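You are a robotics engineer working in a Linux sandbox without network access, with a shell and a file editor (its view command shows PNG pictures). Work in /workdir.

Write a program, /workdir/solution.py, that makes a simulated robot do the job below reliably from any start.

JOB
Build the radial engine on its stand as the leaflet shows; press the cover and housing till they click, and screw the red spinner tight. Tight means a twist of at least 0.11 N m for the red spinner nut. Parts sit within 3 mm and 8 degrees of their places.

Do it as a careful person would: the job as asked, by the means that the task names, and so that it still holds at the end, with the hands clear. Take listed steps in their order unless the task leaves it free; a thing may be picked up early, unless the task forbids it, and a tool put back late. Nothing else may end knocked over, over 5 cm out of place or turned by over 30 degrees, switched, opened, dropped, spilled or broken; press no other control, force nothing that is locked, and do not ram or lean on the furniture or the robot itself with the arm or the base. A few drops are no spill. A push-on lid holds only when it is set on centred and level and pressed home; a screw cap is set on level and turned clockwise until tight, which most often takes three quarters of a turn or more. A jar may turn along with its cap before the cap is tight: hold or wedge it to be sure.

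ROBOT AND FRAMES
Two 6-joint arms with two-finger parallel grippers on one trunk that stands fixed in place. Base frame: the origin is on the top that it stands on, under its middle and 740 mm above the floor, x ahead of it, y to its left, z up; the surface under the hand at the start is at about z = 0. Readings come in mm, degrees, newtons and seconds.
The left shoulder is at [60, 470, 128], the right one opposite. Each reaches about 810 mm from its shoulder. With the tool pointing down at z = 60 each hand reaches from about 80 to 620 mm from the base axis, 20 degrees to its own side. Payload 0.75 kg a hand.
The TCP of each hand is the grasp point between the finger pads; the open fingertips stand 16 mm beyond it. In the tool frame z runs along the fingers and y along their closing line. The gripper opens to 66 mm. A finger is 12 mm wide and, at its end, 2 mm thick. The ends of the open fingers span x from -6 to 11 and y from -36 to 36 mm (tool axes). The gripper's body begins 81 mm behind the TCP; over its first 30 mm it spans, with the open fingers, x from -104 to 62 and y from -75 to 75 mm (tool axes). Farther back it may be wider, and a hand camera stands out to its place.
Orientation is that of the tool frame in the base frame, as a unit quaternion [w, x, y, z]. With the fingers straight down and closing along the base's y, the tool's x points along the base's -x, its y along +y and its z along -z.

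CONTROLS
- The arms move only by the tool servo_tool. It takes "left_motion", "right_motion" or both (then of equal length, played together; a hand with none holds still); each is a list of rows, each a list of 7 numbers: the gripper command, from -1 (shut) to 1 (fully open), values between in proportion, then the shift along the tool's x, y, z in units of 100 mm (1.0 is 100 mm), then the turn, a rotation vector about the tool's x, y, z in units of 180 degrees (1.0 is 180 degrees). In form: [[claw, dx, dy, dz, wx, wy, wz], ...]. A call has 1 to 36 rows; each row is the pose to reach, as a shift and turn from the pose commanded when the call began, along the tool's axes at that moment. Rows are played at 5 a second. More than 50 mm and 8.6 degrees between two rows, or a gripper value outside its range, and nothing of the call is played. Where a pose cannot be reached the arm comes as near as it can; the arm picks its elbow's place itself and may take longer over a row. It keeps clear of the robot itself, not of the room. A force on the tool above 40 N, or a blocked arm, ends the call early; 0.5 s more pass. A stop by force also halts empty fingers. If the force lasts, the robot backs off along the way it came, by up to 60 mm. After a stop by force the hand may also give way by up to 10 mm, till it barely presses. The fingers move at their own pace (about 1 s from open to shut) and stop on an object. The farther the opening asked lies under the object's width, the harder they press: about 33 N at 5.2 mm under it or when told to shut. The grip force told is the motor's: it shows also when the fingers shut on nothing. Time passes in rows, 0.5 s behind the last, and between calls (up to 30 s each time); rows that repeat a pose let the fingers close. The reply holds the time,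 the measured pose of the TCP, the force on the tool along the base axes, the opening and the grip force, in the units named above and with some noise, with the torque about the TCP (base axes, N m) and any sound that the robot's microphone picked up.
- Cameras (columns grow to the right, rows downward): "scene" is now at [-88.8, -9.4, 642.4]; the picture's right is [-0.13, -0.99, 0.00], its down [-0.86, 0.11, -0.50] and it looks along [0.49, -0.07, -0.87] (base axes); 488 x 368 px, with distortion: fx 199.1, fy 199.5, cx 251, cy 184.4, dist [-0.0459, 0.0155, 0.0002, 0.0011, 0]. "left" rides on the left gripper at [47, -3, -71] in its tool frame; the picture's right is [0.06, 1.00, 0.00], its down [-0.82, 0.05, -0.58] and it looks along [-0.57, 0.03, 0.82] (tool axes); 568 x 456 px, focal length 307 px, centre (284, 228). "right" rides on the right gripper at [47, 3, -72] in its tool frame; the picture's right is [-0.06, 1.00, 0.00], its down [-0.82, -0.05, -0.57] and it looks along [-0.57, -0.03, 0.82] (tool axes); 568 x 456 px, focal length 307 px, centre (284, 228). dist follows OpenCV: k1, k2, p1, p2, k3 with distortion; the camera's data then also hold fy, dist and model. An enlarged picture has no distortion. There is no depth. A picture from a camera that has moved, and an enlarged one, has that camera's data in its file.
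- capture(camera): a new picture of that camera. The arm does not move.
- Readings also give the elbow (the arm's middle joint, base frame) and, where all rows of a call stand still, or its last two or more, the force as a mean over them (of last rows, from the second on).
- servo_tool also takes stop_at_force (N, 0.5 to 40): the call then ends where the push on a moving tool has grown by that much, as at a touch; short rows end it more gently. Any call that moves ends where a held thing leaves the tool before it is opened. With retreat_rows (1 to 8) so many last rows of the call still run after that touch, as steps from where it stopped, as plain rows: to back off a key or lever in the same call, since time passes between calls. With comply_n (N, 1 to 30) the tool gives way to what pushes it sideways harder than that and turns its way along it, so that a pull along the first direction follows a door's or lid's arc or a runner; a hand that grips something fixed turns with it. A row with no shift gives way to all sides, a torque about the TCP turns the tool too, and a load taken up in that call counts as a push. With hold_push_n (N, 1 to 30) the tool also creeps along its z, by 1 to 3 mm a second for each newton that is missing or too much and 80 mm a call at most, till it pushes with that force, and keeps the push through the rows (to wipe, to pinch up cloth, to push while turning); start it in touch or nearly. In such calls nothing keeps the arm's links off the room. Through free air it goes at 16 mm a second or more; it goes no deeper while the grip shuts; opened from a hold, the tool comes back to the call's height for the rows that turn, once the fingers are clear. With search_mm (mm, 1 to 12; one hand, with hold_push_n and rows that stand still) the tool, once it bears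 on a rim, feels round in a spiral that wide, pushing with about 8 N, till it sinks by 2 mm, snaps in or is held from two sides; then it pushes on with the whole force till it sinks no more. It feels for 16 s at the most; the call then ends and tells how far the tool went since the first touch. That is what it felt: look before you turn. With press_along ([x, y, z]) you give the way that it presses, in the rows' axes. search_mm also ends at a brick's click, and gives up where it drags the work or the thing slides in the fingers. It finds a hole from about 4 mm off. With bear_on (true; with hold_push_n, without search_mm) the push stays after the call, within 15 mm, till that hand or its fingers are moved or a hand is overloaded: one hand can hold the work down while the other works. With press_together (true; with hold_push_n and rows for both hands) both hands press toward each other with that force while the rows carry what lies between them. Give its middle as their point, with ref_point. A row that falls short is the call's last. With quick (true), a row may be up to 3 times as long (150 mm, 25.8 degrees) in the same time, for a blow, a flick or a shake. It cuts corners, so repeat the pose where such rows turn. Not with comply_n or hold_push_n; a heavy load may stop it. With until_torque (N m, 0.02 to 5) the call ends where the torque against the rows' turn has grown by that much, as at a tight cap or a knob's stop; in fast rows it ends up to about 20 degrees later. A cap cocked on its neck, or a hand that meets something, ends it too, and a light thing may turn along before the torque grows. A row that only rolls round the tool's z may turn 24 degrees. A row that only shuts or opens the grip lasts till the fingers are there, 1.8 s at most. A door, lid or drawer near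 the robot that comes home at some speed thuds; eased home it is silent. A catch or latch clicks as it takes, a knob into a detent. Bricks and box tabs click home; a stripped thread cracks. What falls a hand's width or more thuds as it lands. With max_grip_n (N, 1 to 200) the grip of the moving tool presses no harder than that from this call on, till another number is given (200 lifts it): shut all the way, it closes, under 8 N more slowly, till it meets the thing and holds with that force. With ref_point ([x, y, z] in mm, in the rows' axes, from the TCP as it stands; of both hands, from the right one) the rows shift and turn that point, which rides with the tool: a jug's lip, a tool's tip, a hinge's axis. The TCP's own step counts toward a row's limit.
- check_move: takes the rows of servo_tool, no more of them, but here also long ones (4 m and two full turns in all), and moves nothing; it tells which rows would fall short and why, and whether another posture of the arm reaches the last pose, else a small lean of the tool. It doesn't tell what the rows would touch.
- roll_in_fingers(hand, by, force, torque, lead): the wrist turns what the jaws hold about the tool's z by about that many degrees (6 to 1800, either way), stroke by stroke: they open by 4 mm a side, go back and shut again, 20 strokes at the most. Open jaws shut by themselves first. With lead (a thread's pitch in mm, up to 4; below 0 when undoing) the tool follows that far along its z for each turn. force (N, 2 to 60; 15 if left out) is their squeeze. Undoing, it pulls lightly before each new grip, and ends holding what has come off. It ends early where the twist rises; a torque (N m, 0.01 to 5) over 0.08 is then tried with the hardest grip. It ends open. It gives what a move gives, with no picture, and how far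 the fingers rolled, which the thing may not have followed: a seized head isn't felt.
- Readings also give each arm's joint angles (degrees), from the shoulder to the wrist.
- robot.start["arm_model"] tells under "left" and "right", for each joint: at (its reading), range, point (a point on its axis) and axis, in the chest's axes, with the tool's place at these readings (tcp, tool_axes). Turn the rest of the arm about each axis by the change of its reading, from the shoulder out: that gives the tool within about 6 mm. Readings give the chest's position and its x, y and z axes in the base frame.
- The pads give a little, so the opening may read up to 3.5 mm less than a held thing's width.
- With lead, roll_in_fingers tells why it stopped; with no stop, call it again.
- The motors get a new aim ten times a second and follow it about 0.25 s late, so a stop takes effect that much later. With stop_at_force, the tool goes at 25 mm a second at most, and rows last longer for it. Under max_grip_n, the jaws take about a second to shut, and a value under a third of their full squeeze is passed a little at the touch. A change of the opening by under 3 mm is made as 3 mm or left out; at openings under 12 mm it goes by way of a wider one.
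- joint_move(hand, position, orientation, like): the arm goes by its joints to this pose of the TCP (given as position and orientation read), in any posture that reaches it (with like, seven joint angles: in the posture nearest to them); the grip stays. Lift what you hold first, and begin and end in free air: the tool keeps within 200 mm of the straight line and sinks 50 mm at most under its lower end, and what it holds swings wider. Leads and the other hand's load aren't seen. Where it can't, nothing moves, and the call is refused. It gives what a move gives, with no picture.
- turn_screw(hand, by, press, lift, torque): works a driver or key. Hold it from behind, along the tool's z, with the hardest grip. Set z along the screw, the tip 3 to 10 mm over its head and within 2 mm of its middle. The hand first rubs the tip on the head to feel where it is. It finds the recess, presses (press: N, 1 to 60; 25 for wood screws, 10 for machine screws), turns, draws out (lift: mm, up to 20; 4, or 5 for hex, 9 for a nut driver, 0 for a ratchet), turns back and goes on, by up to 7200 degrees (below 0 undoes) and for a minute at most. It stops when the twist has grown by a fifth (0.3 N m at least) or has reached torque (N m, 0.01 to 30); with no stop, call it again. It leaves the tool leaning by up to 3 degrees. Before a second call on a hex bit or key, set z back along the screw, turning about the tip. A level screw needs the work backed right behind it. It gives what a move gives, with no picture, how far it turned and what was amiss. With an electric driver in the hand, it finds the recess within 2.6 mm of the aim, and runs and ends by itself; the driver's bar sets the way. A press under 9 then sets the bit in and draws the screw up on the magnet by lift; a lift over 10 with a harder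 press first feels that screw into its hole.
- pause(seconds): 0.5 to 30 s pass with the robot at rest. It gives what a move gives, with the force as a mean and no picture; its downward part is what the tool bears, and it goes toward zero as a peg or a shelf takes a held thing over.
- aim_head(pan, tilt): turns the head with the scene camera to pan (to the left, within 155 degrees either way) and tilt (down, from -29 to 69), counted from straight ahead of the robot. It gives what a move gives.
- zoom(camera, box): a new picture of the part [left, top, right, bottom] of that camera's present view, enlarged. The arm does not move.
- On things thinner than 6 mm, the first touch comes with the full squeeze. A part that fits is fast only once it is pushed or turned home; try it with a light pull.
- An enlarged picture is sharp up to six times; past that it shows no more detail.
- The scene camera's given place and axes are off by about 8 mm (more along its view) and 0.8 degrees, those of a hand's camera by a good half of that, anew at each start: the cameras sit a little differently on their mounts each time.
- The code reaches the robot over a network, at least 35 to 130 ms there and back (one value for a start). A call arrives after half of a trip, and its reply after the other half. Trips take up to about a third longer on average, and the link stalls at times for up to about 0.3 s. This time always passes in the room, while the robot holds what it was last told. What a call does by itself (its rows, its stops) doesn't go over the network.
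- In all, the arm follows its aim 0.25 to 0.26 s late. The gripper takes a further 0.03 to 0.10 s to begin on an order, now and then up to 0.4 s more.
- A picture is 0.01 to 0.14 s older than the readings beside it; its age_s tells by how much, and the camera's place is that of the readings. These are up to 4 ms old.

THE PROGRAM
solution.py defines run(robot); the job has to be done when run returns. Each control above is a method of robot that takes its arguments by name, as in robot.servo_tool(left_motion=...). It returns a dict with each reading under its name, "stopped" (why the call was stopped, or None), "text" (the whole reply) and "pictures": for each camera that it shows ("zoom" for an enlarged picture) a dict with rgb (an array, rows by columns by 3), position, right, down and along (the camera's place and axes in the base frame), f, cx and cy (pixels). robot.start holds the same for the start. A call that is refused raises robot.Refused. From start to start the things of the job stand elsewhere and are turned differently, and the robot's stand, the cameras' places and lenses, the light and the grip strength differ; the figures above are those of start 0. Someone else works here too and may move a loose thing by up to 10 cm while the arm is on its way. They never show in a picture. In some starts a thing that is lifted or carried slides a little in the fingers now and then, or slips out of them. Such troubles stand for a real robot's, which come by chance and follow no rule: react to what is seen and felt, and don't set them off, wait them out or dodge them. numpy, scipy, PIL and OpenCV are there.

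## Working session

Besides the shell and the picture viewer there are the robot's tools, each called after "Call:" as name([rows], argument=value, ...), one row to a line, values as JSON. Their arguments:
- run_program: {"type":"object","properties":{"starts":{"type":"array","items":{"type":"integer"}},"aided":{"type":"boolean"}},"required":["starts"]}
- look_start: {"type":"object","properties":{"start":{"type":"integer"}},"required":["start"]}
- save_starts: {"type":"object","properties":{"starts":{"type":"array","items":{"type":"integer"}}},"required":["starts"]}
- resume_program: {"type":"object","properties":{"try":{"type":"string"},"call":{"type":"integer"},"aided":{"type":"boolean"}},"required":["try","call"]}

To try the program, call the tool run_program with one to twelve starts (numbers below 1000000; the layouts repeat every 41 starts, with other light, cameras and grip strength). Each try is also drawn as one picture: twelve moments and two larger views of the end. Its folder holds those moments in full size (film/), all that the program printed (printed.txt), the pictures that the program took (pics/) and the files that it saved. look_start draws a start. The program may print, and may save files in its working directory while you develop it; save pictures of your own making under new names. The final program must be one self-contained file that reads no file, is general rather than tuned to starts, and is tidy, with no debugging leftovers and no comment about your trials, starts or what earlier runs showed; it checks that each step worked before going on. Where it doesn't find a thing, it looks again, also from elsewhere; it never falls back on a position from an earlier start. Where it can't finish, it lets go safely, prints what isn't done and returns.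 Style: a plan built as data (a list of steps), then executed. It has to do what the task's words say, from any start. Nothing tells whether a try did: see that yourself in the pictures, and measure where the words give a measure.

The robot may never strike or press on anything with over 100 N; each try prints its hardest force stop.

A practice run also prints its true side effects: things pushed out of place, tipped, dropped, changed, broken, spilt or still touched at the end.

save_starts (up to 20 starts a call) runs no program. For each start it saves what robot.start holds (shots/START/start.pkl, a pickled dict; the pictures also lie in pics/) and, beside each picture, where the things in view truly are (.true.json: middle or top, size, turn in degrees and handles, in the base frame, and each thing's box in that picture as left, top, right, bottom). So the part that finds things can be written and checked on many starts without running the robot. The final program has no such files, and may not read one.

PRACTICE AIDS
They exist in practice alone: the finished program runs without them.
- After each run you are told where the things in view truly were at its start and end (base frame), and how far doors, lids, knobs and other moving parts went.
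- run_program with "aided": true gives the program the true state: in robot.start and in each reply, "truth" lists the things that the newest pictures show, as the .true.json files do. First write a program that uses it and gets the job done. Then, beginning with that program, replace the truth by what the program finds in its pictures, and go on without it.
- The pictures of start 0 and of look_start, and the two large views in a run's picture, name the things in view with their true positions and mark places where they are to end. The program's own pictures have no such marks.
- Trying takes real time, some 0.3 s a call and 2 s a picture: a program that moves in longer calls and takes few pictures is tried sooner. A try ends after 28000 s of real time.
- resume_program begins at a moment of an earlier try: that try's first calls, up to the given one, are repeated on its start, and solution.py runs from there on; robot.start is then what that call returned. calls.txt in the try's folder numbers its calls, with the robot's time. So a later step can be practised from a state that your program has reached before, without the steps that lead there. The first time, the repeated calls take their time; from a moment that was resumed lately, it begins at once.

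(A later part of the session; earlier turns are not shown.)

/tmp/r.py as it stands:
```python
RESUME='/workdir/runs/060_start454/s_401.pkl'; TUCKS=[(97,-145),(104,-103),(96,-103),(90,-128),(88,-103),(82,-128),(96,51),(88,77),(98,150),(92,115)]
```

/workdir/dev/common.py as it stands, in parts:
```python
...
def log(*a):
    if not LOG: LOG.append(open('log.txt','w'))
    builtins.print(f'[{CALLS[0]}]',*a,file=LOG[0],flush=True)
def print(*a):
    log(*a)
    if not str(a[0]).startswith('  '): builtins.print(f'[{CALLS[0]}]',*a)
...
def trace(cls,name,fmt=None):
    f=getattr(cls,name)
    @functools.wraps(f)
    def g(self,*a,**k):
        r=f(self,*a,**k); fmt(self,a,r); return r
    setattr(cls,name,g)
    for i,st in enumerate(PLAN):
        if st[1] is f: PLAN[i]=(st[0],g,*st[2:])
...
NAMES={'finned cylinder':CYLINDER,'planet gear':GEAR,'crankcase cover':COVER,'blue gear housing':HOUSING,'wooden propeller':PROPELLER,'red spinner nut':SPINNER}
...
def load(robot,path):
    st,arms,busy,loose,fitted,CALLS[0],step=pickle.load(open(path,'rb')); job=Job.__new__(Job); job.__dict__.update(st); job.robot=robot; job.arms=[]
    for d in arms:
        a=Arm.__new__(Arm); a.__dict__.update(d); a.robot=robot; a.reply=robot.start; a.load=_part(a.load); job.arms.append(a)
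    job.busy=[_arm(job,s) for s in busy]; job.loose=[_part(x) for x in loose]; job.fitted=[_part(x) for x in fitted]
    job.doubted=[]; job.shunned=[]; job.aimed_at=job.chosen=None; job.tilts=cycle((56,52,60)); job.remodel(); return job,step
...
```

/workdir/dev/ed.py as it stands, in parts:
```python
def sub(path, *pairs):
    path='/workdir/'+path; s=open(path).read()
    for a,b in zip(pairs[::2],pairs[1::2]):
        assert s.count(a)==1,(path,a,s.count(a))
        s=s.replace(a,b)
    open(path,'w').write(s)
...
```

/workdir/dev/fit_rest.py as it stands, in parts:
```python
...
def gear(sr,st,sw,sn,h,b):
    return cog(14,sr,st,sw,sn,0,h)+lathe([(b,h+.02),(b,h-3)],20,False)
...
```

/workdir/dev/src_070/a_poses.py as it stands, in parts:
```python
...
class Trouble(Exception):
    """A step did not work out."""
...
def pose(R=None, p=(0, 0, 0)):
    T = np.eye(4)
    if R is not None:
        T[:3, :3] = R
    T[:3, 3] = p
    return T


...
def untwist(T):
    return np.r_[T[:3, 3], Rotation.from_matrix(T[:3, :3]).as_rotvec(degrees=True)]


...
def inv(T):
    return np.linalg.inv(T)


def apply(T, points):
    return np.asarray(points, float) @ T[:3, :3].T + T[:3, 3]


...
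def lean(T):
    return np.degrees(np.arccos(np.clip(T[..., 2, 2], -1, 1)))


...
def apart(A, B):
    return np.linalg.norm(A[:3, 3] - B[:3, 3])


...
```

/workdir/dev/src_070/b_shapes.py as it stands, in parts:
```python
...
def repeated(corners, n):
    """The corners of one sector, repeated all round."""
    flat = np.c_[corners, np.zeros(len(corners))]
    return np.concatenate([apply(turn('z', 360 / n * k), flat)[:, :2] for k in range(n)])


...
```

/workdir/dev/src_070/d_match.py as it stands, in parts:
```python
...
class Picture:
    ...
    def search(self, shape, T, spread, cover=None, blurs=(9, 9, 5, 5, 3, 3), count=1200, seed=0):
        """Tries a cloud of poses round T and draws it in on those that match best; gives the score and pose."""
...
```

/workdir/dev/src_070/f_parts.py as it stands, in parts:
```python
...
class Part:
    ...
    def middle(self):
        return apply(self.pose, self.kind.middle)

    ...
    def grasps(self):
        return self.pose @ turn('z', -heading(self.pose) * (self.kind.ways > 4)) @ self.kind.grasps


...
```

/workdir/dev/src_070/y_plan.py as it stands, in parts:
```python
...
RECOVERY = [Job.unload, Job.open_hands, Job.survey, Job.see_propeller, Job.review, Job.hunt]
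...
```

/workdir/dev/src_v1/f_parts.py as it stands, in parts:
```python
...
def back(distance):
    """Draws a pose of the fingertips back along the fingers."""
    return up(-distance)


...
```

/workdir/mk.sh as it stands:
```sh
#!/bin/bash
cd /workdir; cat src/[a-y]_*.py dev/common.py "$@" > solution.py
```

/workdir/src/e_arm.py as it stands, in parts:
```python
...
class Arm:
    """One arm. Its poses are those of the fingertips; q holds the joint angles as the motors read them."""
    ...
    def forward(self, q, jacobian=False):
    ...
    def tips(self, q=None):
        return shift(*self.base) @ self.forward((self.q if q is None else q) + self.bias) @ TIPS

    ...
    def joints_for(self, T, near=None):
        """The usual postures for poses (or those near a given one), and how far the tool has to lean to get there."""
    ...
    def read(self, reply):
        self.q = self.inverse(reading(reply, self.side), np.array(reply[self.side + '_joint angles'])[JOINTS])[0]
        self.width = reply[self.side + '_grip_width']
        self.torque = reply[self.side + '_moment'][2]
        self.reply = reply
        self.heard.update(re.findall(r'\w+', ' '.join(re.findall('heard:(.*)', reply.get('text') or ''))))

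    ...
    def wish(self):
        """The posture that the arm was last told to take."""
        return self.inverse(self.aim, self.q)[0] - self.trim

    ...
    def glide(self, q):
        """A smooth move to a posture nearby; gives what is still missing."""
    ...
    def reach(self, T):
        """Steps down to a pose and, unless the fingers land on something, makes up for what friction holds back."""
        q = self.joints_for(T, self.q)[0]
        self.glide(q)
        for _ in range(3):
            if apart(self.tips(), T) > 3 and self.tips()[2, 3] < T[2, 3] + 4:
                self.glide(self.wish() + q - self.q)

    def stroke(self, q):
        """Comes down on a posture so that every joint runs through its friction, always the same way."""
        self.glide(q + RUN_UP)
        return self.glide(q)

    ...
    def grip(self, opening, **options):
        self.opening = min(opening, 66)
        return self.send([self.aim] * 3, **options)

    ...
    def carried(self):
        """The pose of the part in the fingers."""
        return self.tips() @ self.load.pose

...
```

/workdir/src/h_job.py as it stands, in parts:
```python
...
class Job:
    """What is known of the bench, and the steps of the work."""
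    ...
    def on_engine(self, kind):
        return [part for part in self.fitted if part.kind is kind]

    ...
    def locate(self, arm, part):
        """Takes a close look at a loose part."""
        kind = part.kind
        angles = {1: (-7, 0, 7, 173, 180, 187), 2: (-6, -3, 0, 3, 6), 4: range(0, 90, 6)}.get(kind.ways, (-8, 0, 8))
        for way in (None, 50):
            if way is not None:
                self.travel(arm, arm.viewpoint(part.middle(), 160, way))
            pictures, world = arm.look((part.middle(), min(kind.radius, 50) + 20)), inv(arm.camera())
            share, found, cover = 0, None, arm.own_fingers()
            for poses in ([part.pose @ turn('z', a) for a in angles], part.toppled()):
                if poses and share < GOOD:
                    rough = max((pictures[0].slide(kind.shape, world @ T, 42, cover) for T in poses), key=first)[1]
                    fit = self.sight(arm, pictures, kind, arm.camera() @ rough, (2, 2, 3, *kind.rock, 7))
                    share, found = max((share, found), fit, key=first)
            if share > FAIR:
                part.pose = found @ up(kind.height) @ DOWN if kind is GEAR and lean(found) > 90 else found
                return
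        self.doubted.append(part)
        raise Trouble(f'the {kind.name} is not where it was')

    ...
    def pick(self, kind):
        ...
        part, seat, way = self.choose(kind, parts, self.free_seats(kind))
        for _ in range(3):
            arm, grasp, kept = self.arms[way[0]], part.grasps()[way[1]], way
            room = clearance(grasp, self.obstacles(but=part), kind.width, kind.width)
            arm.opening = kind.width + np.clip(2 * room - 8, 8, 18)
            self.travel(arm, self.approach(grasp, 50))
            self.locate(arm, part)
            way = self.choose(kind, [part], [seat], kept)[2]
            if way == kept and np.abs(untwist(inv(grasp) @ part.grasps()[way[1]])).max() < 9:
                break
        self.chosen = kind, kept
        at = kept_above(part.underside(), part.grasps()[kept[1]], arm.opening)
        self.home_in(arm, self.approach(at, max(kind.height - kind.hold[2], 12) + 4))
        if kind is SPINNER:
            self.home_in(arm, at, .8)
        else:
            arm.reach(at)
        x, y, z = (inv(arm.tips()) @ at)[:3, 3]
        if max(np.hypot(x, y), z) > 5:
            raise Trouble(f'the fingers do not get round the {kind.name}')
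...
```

```bash
cd /workdir && cat dev/slides.py; cat dev/x_lift.py | head -30; for f in $(grep -l "gear is not in the fingers\|right arm stopped\|right arm was stopped" runs/0[4-7]*/printed.txt); do echo "$f: $(grep -h 'not in the fingers\|stopped' $f | sed 's/Trouble: the //' | cut -c1-60 | tr '\n' ';')"; done | cut -c6-230
```

```text
import re,sys,glob,numpy as np
n=0
for d in sorted(glob.glob('runs/04*')):
    L=open(d+'/log.txt').read().split('\n'); kind=None; seq=[]; out=[]
    for i,l in enumerate(L):
        m=re.search(r'CHOOSE (\w+)',l)
        if m: kind=m[1]; seq=[]
        if ' sink ' in l: seq=None
        m=re.search(r'\[(\d+)\].*held \[(.*?)\]',l)
        if m and seq is not None:
            seq.append(np.array(m[2].split(),float))
            if len(seq)==2:
                n+=1
                dd=seq[1]-seq[0]
                if np.linalg.norm(dd[:3])>1.5 or np.linalg.norm(dd[3:5])>5: out.append(f'{kind}@{m[1]} {dd.round(1)}')
    if out: print(d[5:],*out,sep='\n    ')
print(n)
_tt=Job.takes_thread; FIRST=[1]
def takes_thread(self,arm,seat):
    if FIRST and int(self.robot.start['right_position'][0]*10)%2:
        FIRST.pop(); self.see_both(arm,seat); print('forced no'); arm.rise(10); _yaws(self.robot); return False
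    return _tt(self,arm,seat)
Job.takes_thread=takes_thread
041_start170/printed.txt: [502] right arm stopped on its way.;
042_start174/printed.txt: [461] gear is not in the fingers.;
042_start212/printed.txt: [478] right arm stopped on its way.;
042_start223/printed.txt: [555] gear is not in the fingers.;
043_start253/printed.txt: [416] gear is not in the fingers.;
047_start290/printed.txt: [462] gear is not in the fingers.;
048_start299/printed.txt: [513] right arm stopped on its way.;
048_start328/printed.txt: [527] right arm stopped on its way.;
049_start299/printed.txt: [362] gear is not in the fingers.;
049_start335/printed.txt: [367] gear is not in the fingers.;
052_start20/printed.txt: [429] gear is not in the fingers.;
052_start72/printed.txt: [360] right arm stopped on its way.;
053_start36/printed.txt: gear is not in the fingers.;
053_start37/printed.txt: right arm stopped on its way.;
053_start40/printed.txt: gear is not in the fingers.;
053_start77017/printed.txt: gear is not in the fingers.;
055_start339/printed.txt: [544] right arm stopped on its way.;
055_start35/printed.txt: [378] gear is not in the fingers.;
060_start455/printed.txt: [490] gear is not in the fingers.;
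060_start463/printed.txt: [467] right arm stopped on its way.;
061_start1026/printed.txt: right arm stopped on its way.;
061_start1029/printed.txt: right arm was stopped.;
064_start1037/printed.txt: gear is not in the fingers.;
064_start1038/printed.txt: gear is not in the fingers.;
064_start1045/printed.txt: right arm stopped on its way.;
070_start1048/printed.txt: gear is not in the fingers.;
070_start1052/printed.txt: right arm stopped on its way.;right arm was stopped.;
070_start1058/printed.txt: right arm was stopped.;
070_start1059/printed.txt: gear is not in the fingers.;right arm was stopped.;right arm was stopped.;gear is not in the fingers.;
```

```bash
cd /workdir && cat > dev/slides2.py <<'EOF'
import re,sys,glob,os,numpy as np
from collections import Counter
n=Counter(); big=[]
for d in sorted(glob.glob('runs/0[4-6]*')):
    if not os.path.exists(d+'/log.txt'): continue
    L=open(d+'/log.txt').read().split('\n'); kind=None; seq=[]; out=[]; grasp=''; w=''
    for i,l in enumerate(L):
        m=re.search(r'CHOOSE (\w+).*grasp (.*)',l)
        if m: kind=m[1]; seq=[]; grasp=m[2]
        m=re.search(r'grip \(0,\) (.*)',l)
        if m: w=m[1]
        if ' sink ' in l: seq=None
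        m=re.search(r'\[(\d+)\].*held \[(.*?)\]',l)
        if m and seq is not None:
            seq.append(np.array(m[2].split(),float))
            if len(seq)==1: n[kind]+=1
            if len(seq)==1 and kind=='gear' and seq[0][2]>7.5: out.append(f'high gear@{m[1]} {seq[0].round(1)}')
            if len(seq)==1 and kind=='cylinder' and seq[0][2]>8.5: out.append(f'high cyl@{m[1]} {seq[0].round(1)}')
            if len(seq)==2:
                dd=seq[1]-seq[0]
                if np.linalg.norm(dd[:3])>2.5: out.append(f'slide {kind}@{m[1]} {dd.round(1)}')
        if re.search('Trouble: .*(not in the fingers|stopped)',l): out.append(f'DROP {kind} grasp {grasp} w {w} {seq and seq[-1].round(1)} {l[:60]}')
    if out: print(d[5:],*out,sep=' | ')
print(n)
EOF
python3 dev/slides2.py | cut -c1-260 | head -70
```

```text
040_start124 | high gear@584 [  0.8  -1.4   8.3  18.9 -11.4 115.6] | slide gear@634 [  1.4   0.8   2.3   4.6 -10.6  -0.8]
040_start132 | slide gear@489 [  0.8   0.1   4.9   0.4 -12.5   1.1]
041_start140 | DROP cylinder grasp 180 0 w 0.0 [] [91] Trouble: the cylinder is not in the fingers. | high cyl@198 [-4.000e-01 -1.000e-01  9.300e+00 -2.770e+01 -1.000e-01 -1.775e+02]
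041_start166 | slide gear@419 [ 0.1 -0.   2.8 -0.4  0.7 -0.8]
041_start170 | slide cylinder@165 [ -0.2   0.2   6.4  -5.3 -23.2  -2.3] | DROP gear grasp 75 -10 w 17.1 [-0.  -0.5  5.5  6.7 -9.7 79.2] [502] Trouble: the right arm stopped on its way. | high gear@671 [ 0.4  0.3  8.7 -7.  16.7 40.8]
041_start174 | slide cylinder@294 [-1.6  0.7  1.8  2.5 -9.1 -0.4] | slide gear@603 [-0.6  1.   2.4  9.6 -6.1 -4.5]
041_start176 | high gear@401 [-1.8 -1.1  8.4  3.1 -9.4 32. ] | slide gear@474 [ 0.4  1.4  2.1  5.3 -9.1 -0.7]
042_start174 | DROP gear grasp 120 -18 w 17.3 [] [461] Trouble: the gear is not in the fingers.
042_start208 | DROP cylinder grasp 180 18 w 0.0 [] [237] Trouble: the cylinder is not in the fingers.
042_start212 | high gear@477 [ 0.   0.1  9.  -8.3 17.5 53. ] | DROP gear grasp 45 18 w 17.0 [ 0.   0.1  9.  -8.3 17.5 53. ] [478] Trouble: the right arm stopped on its way.
042_start218 | high cyl@276 [-4.800e+00  1.000e-01  8.600e+00  1.500e+01 -4.000e-01 -1.787e+02]
042_start221 | high cyl@248 [ -1.   -0.    8.5 -52.1  -1.6 171.7] | slide gear@468 [-0.5 -1.   5.4 -0.5 -0.2  1.5]
042_start223 | DROP gear grasp 30 -18 w 17.0 [] [555] Trouble: the gear is not in the fingers.
043_start207 | high gear@431 [-0.3 -0.5  8.4  3.3 -8.  47.2]
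043_start210 | slide gear@502 [-0.4 -0.3  2.4 -0.7  1.7  0. ]
043_start217 | slide housing@527 [-0.8  0.1  2.6  0.1  1.4 -1.6]
043_start222 | high cyl@187 [-3.000e-01 -1.000e-01  9.200e+00 -2.780e+01 -1.200e+00 -1.778e+02]
043_start247 | high gear@498 [ 0.3  0.1  9.  -5.8 17.2 36.6]
043_start253 | DROP gear grasp 0 -10 w 0.0 [] [416] Trouble: the gear is not in the fingers.
047_start290 | DROP gear grasp 180 18 w 0.0 [] [462] Trouble: the gear is not in the fingers.
048_start297 | slide cover@328 [ 0.   0.   2.8  0.2 -0.3 -0.1]
048_start299 | DROP housing grasp 0 -10 w 24.4 [  0.8   0.   32.1   0.6 -10.    6.4] [513] Trouble: the right arm stopped on its way.
048_start302 | high gear@386 [-0.2 -0.3  9.8 -0.3  1.  19. ]
048_start303 | high gear@438 [ 0.6  0.   8.1 -0.9 19.9  2.3]
048_start328 | DROP housing grasp 60 -10 w 24.4 [-0.   0.  32.8  4.6 -9.3 51.6] [527] Trouble: the right arm stopped on its way.
049_start299 | DROP gear grasp 45 -10 w 0.0 [] [362] Trouble: the gear is not in the fingers.
049_start329 | slide gear@477 [-0.1 -0.2  3.8 -0.2  0.8  0.5]
049_start330 | DROP cylinder grasp 180 0 w 0.0 [] [164] Trouble: the cylinder is not in the fingers.
049_start335 | DROP gear grasp 45 -10 w 0.0 [] [367] Trouble: the gear is not in the fingers.
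049_start344 | DROP cover grasp 135 10 w 0.0 [] [330] Trouble: the cover is not in the fingers.
052_start20 | DROP gear grasp 60 18 w 0.0 [] [429] Trouble: the gear is not in the fingers.
052_start61 | slide cover@423 [ 0.1  0.2  5.5 -0.1 -1.6 10.8]
052_start72 | DROP gear grasp 60 -10 w 17.2 [-0.4 -0.6  4.6  5.5 -9.1 63.2] [360] Trouble: the right arm stopped on its way. | slide gear@432 [-0.2 -0.3  2.8 -0.5  1.4  0. ]
055_start33 | slide housing@518 [-0.8 -0.5  4.2 -0.6  2.8  1.4]
055_start339 | slide gear@445 [-0.1  0.   2.5  0.5 -0.5 -0.1] | DROP housing grasp 30 -10 w 24.4 [-0.   0.  32.6  2.5 -9.8 29. ] [544] Trouble: the right arm stopped on its way.
055_start35 | DROP gear grasp 60 -10 w 0.0 [] [378] Trouble: the gear is not in the fingers.
056_start339 | slide gear@390 [ 0.   0.1  2.6  0.7  0.8 -0. ]
056_start35 | slide gear@427 [-0.2 -0.2  3.8 -0.5  0.2  0. ]
056_start451 | DROP cylinder grasp 180 18 w 0.0 [] [291] Trouble: the cylinder is not in the fingers.
060_start455 | DROP gear grasp 0 18 w 0.0 [] [490] Trouble: the gear is not in the fingers.
060_start463 | DROP gear grasp 30 -10 w 17.3 [-1.1 -0.6  6.7  3.  -9.6 28.1] [467] Trouble: the right arm stopped on its way. | high gear@580 [  3.7   0.1   8.4   1.5 -61.7   2.1]
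Counter({'cylinder': 914, 'gear': 521, 'spinner': 164, 'housing': 129, 'cover': 125, 'propeller': 125, None: 1})
```

```bash
cd /workdir && echo "RESUME='/workdir/runs/060_start454/s_401.pkl'; TUCKS=[(96,-103),(88,77),(92,-60),(100,-170),(86,-115),(94,-30)]" > /tmp/r.py; ./mk.sh /tmp/r.py dev/x_ring.py
```

```text
(no output)
```

Call:
resume_program(try="060_start454", call=401, aided=true)

```text
start 454: the program ran to its end; ended at 833 s after 292 calls; force stops 0; side effects: none; picture: runs/075_start454/film.png
truly, at the start (base frame, mm): finned cylinder middle [330.0, 456.0, 16.0], turned -57.0 degrees; finned cylinder middle [462.0, 324.0, 18.0], turned -105.0 degrees; finned cylinder middle [354.0, 238.0, 18.0], turned 157.0 degrees; finned cylinder middle [473.0, 448.0, 17.0], turned 89.0 degrees; finned cylinder middle [528.0, 329.0, 16.0], turned 76.0 degrees; finned cylinder middle [342.0, 149.0, 18.0], turned -123.0 degrees; finned cylinder middle [222.0, 312.0, 18.0], turned 75.0 degrees; planet gear middle [481.0, 54.0, 12.0], turned 84.0 degrees; planet gear middle [323.0, -399.0, 12.0], turned 138.0 degrees; planet gear middle [323.0, -243.0, 12.0], turned -125.0 degrees; wooden propeller middle [176.0, -316.0, 7.0], turned -91.0 degrees; crankcase cover middle [420.0, -198.0, 18.0], turned -117.0 degrees; blue gear housing middle [427.0, -344.0, 37.0], turned -101.0 degrees; red spinner nut middle [277.0, 250.0, 21.0], turned -138.0 degrees; engine stand middle [372.0, 15.0, 40.0], turned -90.0 degrees; cream work board middle [355.0, 15.0, 3.0], turned -90.0 degrees
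truly, at the end (base frame, mm): finned cylinder middle [315.0, 42.0, 58.0], turned 154.0 degrees; finned cylinder middle [410.0, 64.0, 58.0], turned 52.0 degrees; finned cylinder middle [315.0, -11.0, 58.0], turned -155.0 degrees; finned cylinder middle [433.0, 16.0, 58.0], turned 0.0 degrees; finned cylinder middle [357.0, 76.0, 58.0], turned 103.0 degrees; finned cylinder middle [357.0, -45.0, 58.0], turned -103.0 degrees; finned cylinder middle [410.0, -33.0, 58.0], turned -51.0 degrees; planet gear middle [481.0, 54.0, 12.0], turned 84.0 degrees; planet gear middle [239.0, 93.0, 12.0], turned -46.0 degrees; planet gear middle [241.0, -76.0, 12.0], turned -174.0 degrees; planet gear middle [378.0, -147.0, 14.0], turned 121.0 degrees; wooden propeller middle [176.0, -316.0, 7.0], turned -91.0 degrees; crankcase cover middle [371.0, 16.0, 80.0], turned 2.0 degrees; blue gear housing middle [427.0, -344.0, 37.0], turned -101.0 degrees; red spinner nut middle [277.0, 250.0, 21.0], turned -138.0 degrees; putty pack middle [309.0, -655.0, 14.0], turned -90.0 degrees
[426] tuck 96 -103 cost 3.5
[464] TROUBLE the fingers do not get round the gear r 96.0 peak 10.0 ([371.0, 16.0], 2.0) ([371.0, 16.0], 2.0)
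[496] PICKED at r 94.0 right peak 15.0 ([371.0, 16.0], 2.0) ([371.0, 16.0], 2.0)
[499] TROUBLE the right arm stopped on its way r 94.0 peak 15.0 ([371.0, 16.0], 2.0) ([371.0, 16.0], 2.0)
[515] NOT FOUND
[528] tuck 88 77 cost 286.4
[538] put down gear [243.12 -77.89   5.     0.     0.    38.74]
[552] tuck 92 -60 cost 2.7
[602] PICKED at r 96.0 right peak 9.0 ([371.0, 16.0], 2.0) ([371.0, 16.0], 2.0)
[613] put down gear [247.25 104.97   5.     0.     0.   -81.1 ]
[623] Trouble: it found no way there; nothing moved.
[650] tuck 86 -115 cost 38.0
[651] Trouble: the right arm stopped on its way.
[677] Trouble: it found no way there; nothing moved.
[693] The engine is built.
[693] end t 832.2 real 480
```

```bash
cd /workdir && awk -F'[][]' '$2>=453 && $2<=464 || $2>=490 && $2<=516 || $2>=613 && $2<=623 || $2>=650 && $2<=677' runs/075_start454/log.txt | grep -v "STROKE\|cylinder\|housing\|propeller\|spinner" | cut -c1-200
```

```text
[453]   CHOOSE gear [352. -80.   5.   0.   0.   0.] seat 180 right grasp 75 -18
[456]       locate gear 0.86
[456]   CHOOSE gear [352.57 -80.46   4.76  -0.18  -0.55 -13.14] seat 180 right grasp 75 -18
[458]    home_in [ 0.59  0.39  0.38 -0.09  0.1   0.29] [-0.1  2.3  3.4]
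[462]    reach [ 1.48 -5.97  2.2   0.58  0.16 -0.53] [-3.8 -3.2  0.3]
[464] TROUBLE the fingers do not get round the gear r 96.0 peak 10.0 ([371.0, 16.0], 2.0) ([371.0, 16.0], 2.0)
[490]    step [ 1.34  2.04  3.58 -0.02 -0.08  0.58] [5.  6.8 2.1]
[492]    step [-12.79  -2.02  12.44   0.74  -1.68  -0.12] [-0.1  0.2 -4.3]
[494]       see_load gear 0.88
[494]    held [  2.02   3.15   3.76  13.11 -22.52  56.49] 17.4
[496] PICKED at r 94.0 right peak 15.0 ([371.0, 16.0], 2.0) ([371.0, 16.0], 2.0)
[497]    servo_tool SAYS ['heard: thud', 'stopped in row 7 (right hand): the held thing left the tool; the commanded pose is now the measured one']
[499] TROUBLE the right arm stopped on its way r 94.0 peak 15.0 ([371.0, 16.0], 2.0) ([371.0, 16.0], 2.0)
[501]    grip (10.0,) 10.0
[515]    found all stand [375.56  11.8    0.     0.     0.    -1.27]
[515]        gear [ 317. -400.    5.    0.    0.    0.]
[515]        gear [ 516. -375.    5.    0.    0.    0.]
[515]        gear [486.  48.   5.   0.   0.   0.]
[515]        gear [ 378. -150.    5.    0.    0.    0.]
[515]        true planet gear [323.0, -399.0, 12.0] [19.0, 18.0, 13.0] 138.0 tilt 0
[515]        true planet gear [378.0, -147.0, 14.0] [19.0, 18.0, 13.0] 121.0 tilt 90
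[515] NOT FOUND
[515] STEP tuck 88 77 t 554.5 real 157
[515]   CHOOSE gear [ 317.02 -400.3     5.      0.      0.      0.02] seat 0 right grasp 45 0
[613] put down gear [247.25 104.97   5.     0.     0.   -81.1 ]
[613] STEP tuck 100 -170 t 706.0 real 330
[613]   CHOOSE gear [ 377.78 -148.84    5.      0.      0.      0.02] seat 0 right grasp 165 -26
[616]       locate gear 0.69
[616]   CHOOSE gear [ 383.38 -148.6    12.12   28.78  -79.98   15.72] seat 0 right grasp 225 -62
[619]       locate gear 0.81
[619]   CHOOSE gear [ 372.35 -154.     14.84 -106.95   -8.96  -97.42] seat 0 right grasp 225 62
[622]       locate gear 0.76
[622]   CHOOSE gear [ 384.02 -147.88   14.82   37.25  -81.8     8.8 ] seat 0 right grasp 225 -62
[623] REFUSED joint_move it found no way there; nothing moved
[623] Trouble: it found no way there; nothing moved.
[650]       see_load gear 0.94
[650]    held [  0.89   0.16   4.24   3.89 -26.36  14.84] 17.0
[650] tuck 86 -115 cost 38.0
[651]    servo_tool SAYS ['stopped in row 4 (right hand): the held thing left the tool; the commanded pose is now the measured one']
[651] Trouble: the right arm stopped on its way.
[653]    grip (10.0,) 10.0
[667]    found all stand [375.64  11.88   0.     0.     0.    -1.25]
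[667]        gear [ 378. -150.    5.    0.    0.    0.]
[667]        gear [486.  48.   5.   0.   0.   0.]
[667]        gear [243. -77.   5.   0.   0.  -0.]
[667]        gear [245.  92.   5.   0.   0.   0.]
[667]        true planet gear [481.0, 54.0, 12.0] [19.0, 18.0, 13.0] 84.0 tilt 0
[667]        true planet gear [239.0, 93.0, 12.0] [19.0, 18.0, 13.0] -46.0 tilt 0
[667]        true planet gear [241.0, -76.0, 12.0] [19.0, 18.0, 13.0] -174.0 tilt 0
[667]        true planet gear [378.0, -147.0, 14.0] [19.0, 18.0, 13.0] 121.0 tilt 90
[667] STEP tuck 94 -30 t 786.4 real 425
[667]   CHOOSE gear [ 377.77 -149.96    5.      0.      0.      0.05] seat 0 right grasp 165 -26
[670]       locate gear 0.72
[670]   CHOOSE gear [ 383.15 -148.49   10.51   34.23  -76.94    9.32] seat 0 right grasp 225 -62
[673]       locate gear 0.79
[673]   CHOOSE gear [ 372.41 -154.04   14.62 -106.78   -9.03  -97.37] seat 0 right grasp 225 62
[676]       locate gear 0.76
[676]   CHOOSE gear [ 384.67 -148.     15.12   37.1   -81.74    9.  ] seat 0 right grasp 225 -62
[677] REFUSED joint_move it found no way there; nothing moved
[677] Trouble: it found no way there; nothing moved.
```

```bash
cd /workdir && grep "left the tool" runs/0*/log.txt | sed 's/the commanded pose.*//; s/runs.//; s/.log.txt//' | cut -c1-150; grep -n "def heading" -A4 src/a_poses.py; grep -n "def find_lean" -A14 src/d_match.py
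```

```text
038_start86:[789]    servo_tool SAYS ['stopped in row 8 (left hand): the held thing left the tool; 
041_start170:[502]    servo_tool SAYS ['stopped in row 9 (right hand): the held thing left the tool; 
041_start175:[694]    servo_tool SAYS ['stopped in row 2 (right hand): the held thing left the tool; 
042_start174:[459]    joint_move SAYS ['stopped (right hand): the held thing left the tool; 
042_start212:[478]    servo_tool SAYS ['stopped in row 1 (right hand): the held thing left the tool; 
042_start223:[553]    joint_move SAYS ['stopped (right hand): the held thing left the tool; 
048_start299:[513]    servo_tool SAYS ['heard: thud', 'stopped in row 9 (right hand): the held thing left the tool; 
048_start299:[797]    servo_tool SAYS ['stopped in row 3 (right hand): the held thing left the tool; 
048_start303:[767]    servo_tool SAYS ['stopped in row 2 (right hand): the held thing left the tool; 
048_start328:[527]    servo_tool SAYS ['stopped in row 4 (right hand): the held thing left the tool; 
052_start72:[360]    servo_tool SAYS ['heard: thud', 'stopped in row 5 (right hand): the held thing left the tool; 
055_start339:[544]    servo_tool SAYS ['stopped in row 28 (right hand): the held thing left the tool; 
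055_start35:[817]    servo_tool SAYS ['stopped in row 3 (right hand): the held thing left the tool; 
060_start463:[467]    servo_tool SAYS ['stopped in row 6 (right hand): the held thing left the tool; 
075_start454:[497]    servo_tool SAYS ['heard: thud', 'stopped in row 7 (right hand): the held thing left the tool; 
075_start454:[651]    servo_tool SAYS ['stopped in row 4 (right hand): the held thing left the tool; 
73:def heading(T):
74-    return np.degrees(np.arctan2(T[..., 1, 0] - T[..., 0, 1], T[..., 0, 0] + T[..., 1, 1]))
75-
76-
77-def lean(T):
201:def find_lean(pictures, shape, T, top, give, cover):
202-    """A flat top looks much the same however it leans: tries every lean about it, for what is seen of the sides."""
203-    def evidence(T):
204-        return sum(picture.evidence(shape, T, cover) for picture in pictures)
205-    for step in (4, 1.5):
206-        leans = product(np.arange(-7, 8) * step, repeat=2)
207-        poses = sorted((T @ up(top) @ twist([0, 0, 0, x, y, 0]) @ up(-top) for x, y in leans), key=evidence)
208-        fits = [refine(pictures, shape, T, give, cover, reaches=(2, 1, 1)) for T in poses[-5:]]
209-        share, T = max(fits, key=lambda fit: evidence(fit[1]))
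210-    return share, T
211-
212-
```

```bash
cd /workdir && python3 - <<'EOF'
exec(open('/workdir/dev/ed.py').read())
sub('src/e_arm.py','''        """Steps down to a pose and, unless the fingers land on something, makes up for what friction holds back."""
        q = self.joints_for(T, self.q)[0]
        self.glide(q)
        for _ in range(3):
            if apart(self.tips(), T) > 3 and self.tips()[2, 3] < T[2, 3] + 4:
                self.glide(self.wish() + q - self.q)
''','''        """Steps down to a pose. A step that ends off it, without landing on something, is corrected and repeated."""
        start, q = self.wish(), self.joints_for(T, self.q)[0]
        missing = self.glide(q)
        for _ in range(3):
            if apart(self.tips(), T) > 3 and self.tips()[2, 3] < T[2, 3] + 4:
                self.stroke(start)
                missing += .8 * self.glide(q + missing)
''')
sub('src/h_job.py','lean(found) > 90 else','lean(found) > 130 else',
'''            if way == kept and np.abs(untwist(inv(grasp) @ part.grasps()[way[1]])).max() < 9:
                break
        self.chosen = kind, kept
''','''            change = np.abs(untwist(inv(grasp) @ part.grasps()[kept[1]])).max()
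            if way == kept and change < 9:
                break
        self.chosen = kind, kept
        if change > 25:
            raise Trouble(f'the {kind.name} does not lie still')
''')
EOF
cat > dev/x_drop.py <<'EOF'
import random
RNG=random.Random(); DROPS=Counter(); ARMED=[None]
_travel=Job.travel
def travel(job,arm,T):
    if not DROPS: RNG.seed(str(job.robot.start['right_position'])+SEED); DROPS['x']=1
    if arm.load and sys._getframe(1).f_code.co_name=='insert' and sys._getframe(1).f_locals['attempt']==0:
        k=arm.load.kind; key=(k.name,len(job.fitted))
        if DROPS[key]<MOST and RNG.random()<CHANCE.get(k.name,0): DROPS[key]+=1; ARMED[0]=arm
    try: _travel(job,arm,T)
    finally: ARMED[0]=None
Job.travel=travel
_send=Arm.send; PENDING=[]
def send(arm,aims,**o):
    if ARMED[0] is not arm: return _send(arm,aims,**o)
    ARMED[0]=None; n=min(len(aims),33); k=RNG.randrange(0,n); w=arm.width+10
    rows=np.array([np.r_[(w if i>=k-1 else 0)/33-1,untwist(inv(arm.aim)@a)/np.repeat([100,180],3)] for i,a in enumerate([*aims,aims[-1],aims[-1]][:k+2])])
    arm.read(arm.robot.servo_tool(**{arm.side+'_motion':rows.tolist()})); arm.aim=arm.forward(arm.q) if arm.reply['stopped'] else [*aims,aims[-1],aims[-1]][k+1]
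    print('DROP',arm.load.kind.name,k,'of',len(aims),arm.carried()[:3,3].round()); PENDING.append(arm.load.kind)
    arm.grip(w); arm.grip(0); return False
Arm.send=send
def _after(j,a,r):
    if PENDING:
        k=PENDING.pop()
        for t in j.robot.truth or []:
            c=np.array(t['centre'])
            if NAMES.get(t['name']) is k and (t['tilt']>12 or c[2]>40 and all(np.linalg.norm(apply(j.stand,p.middle())-c)>12 for p in j.on_engine(k))): print('lies',t['centre'],'tilt',t['tilt'])
trace(Job,'survey',_after); RECOVERY[2]=Job.survey
EOF
echo "SEED='a'; MOST=1; CHANCE=dict(cylinder=.25,cover=.5,gear=.6,housing=.7,propeller=.7,spinner=.7)" > /tmp/r.py; ./mk.sh /tmp/r.py dev/x_drop.py
```

```text
(no output)
```

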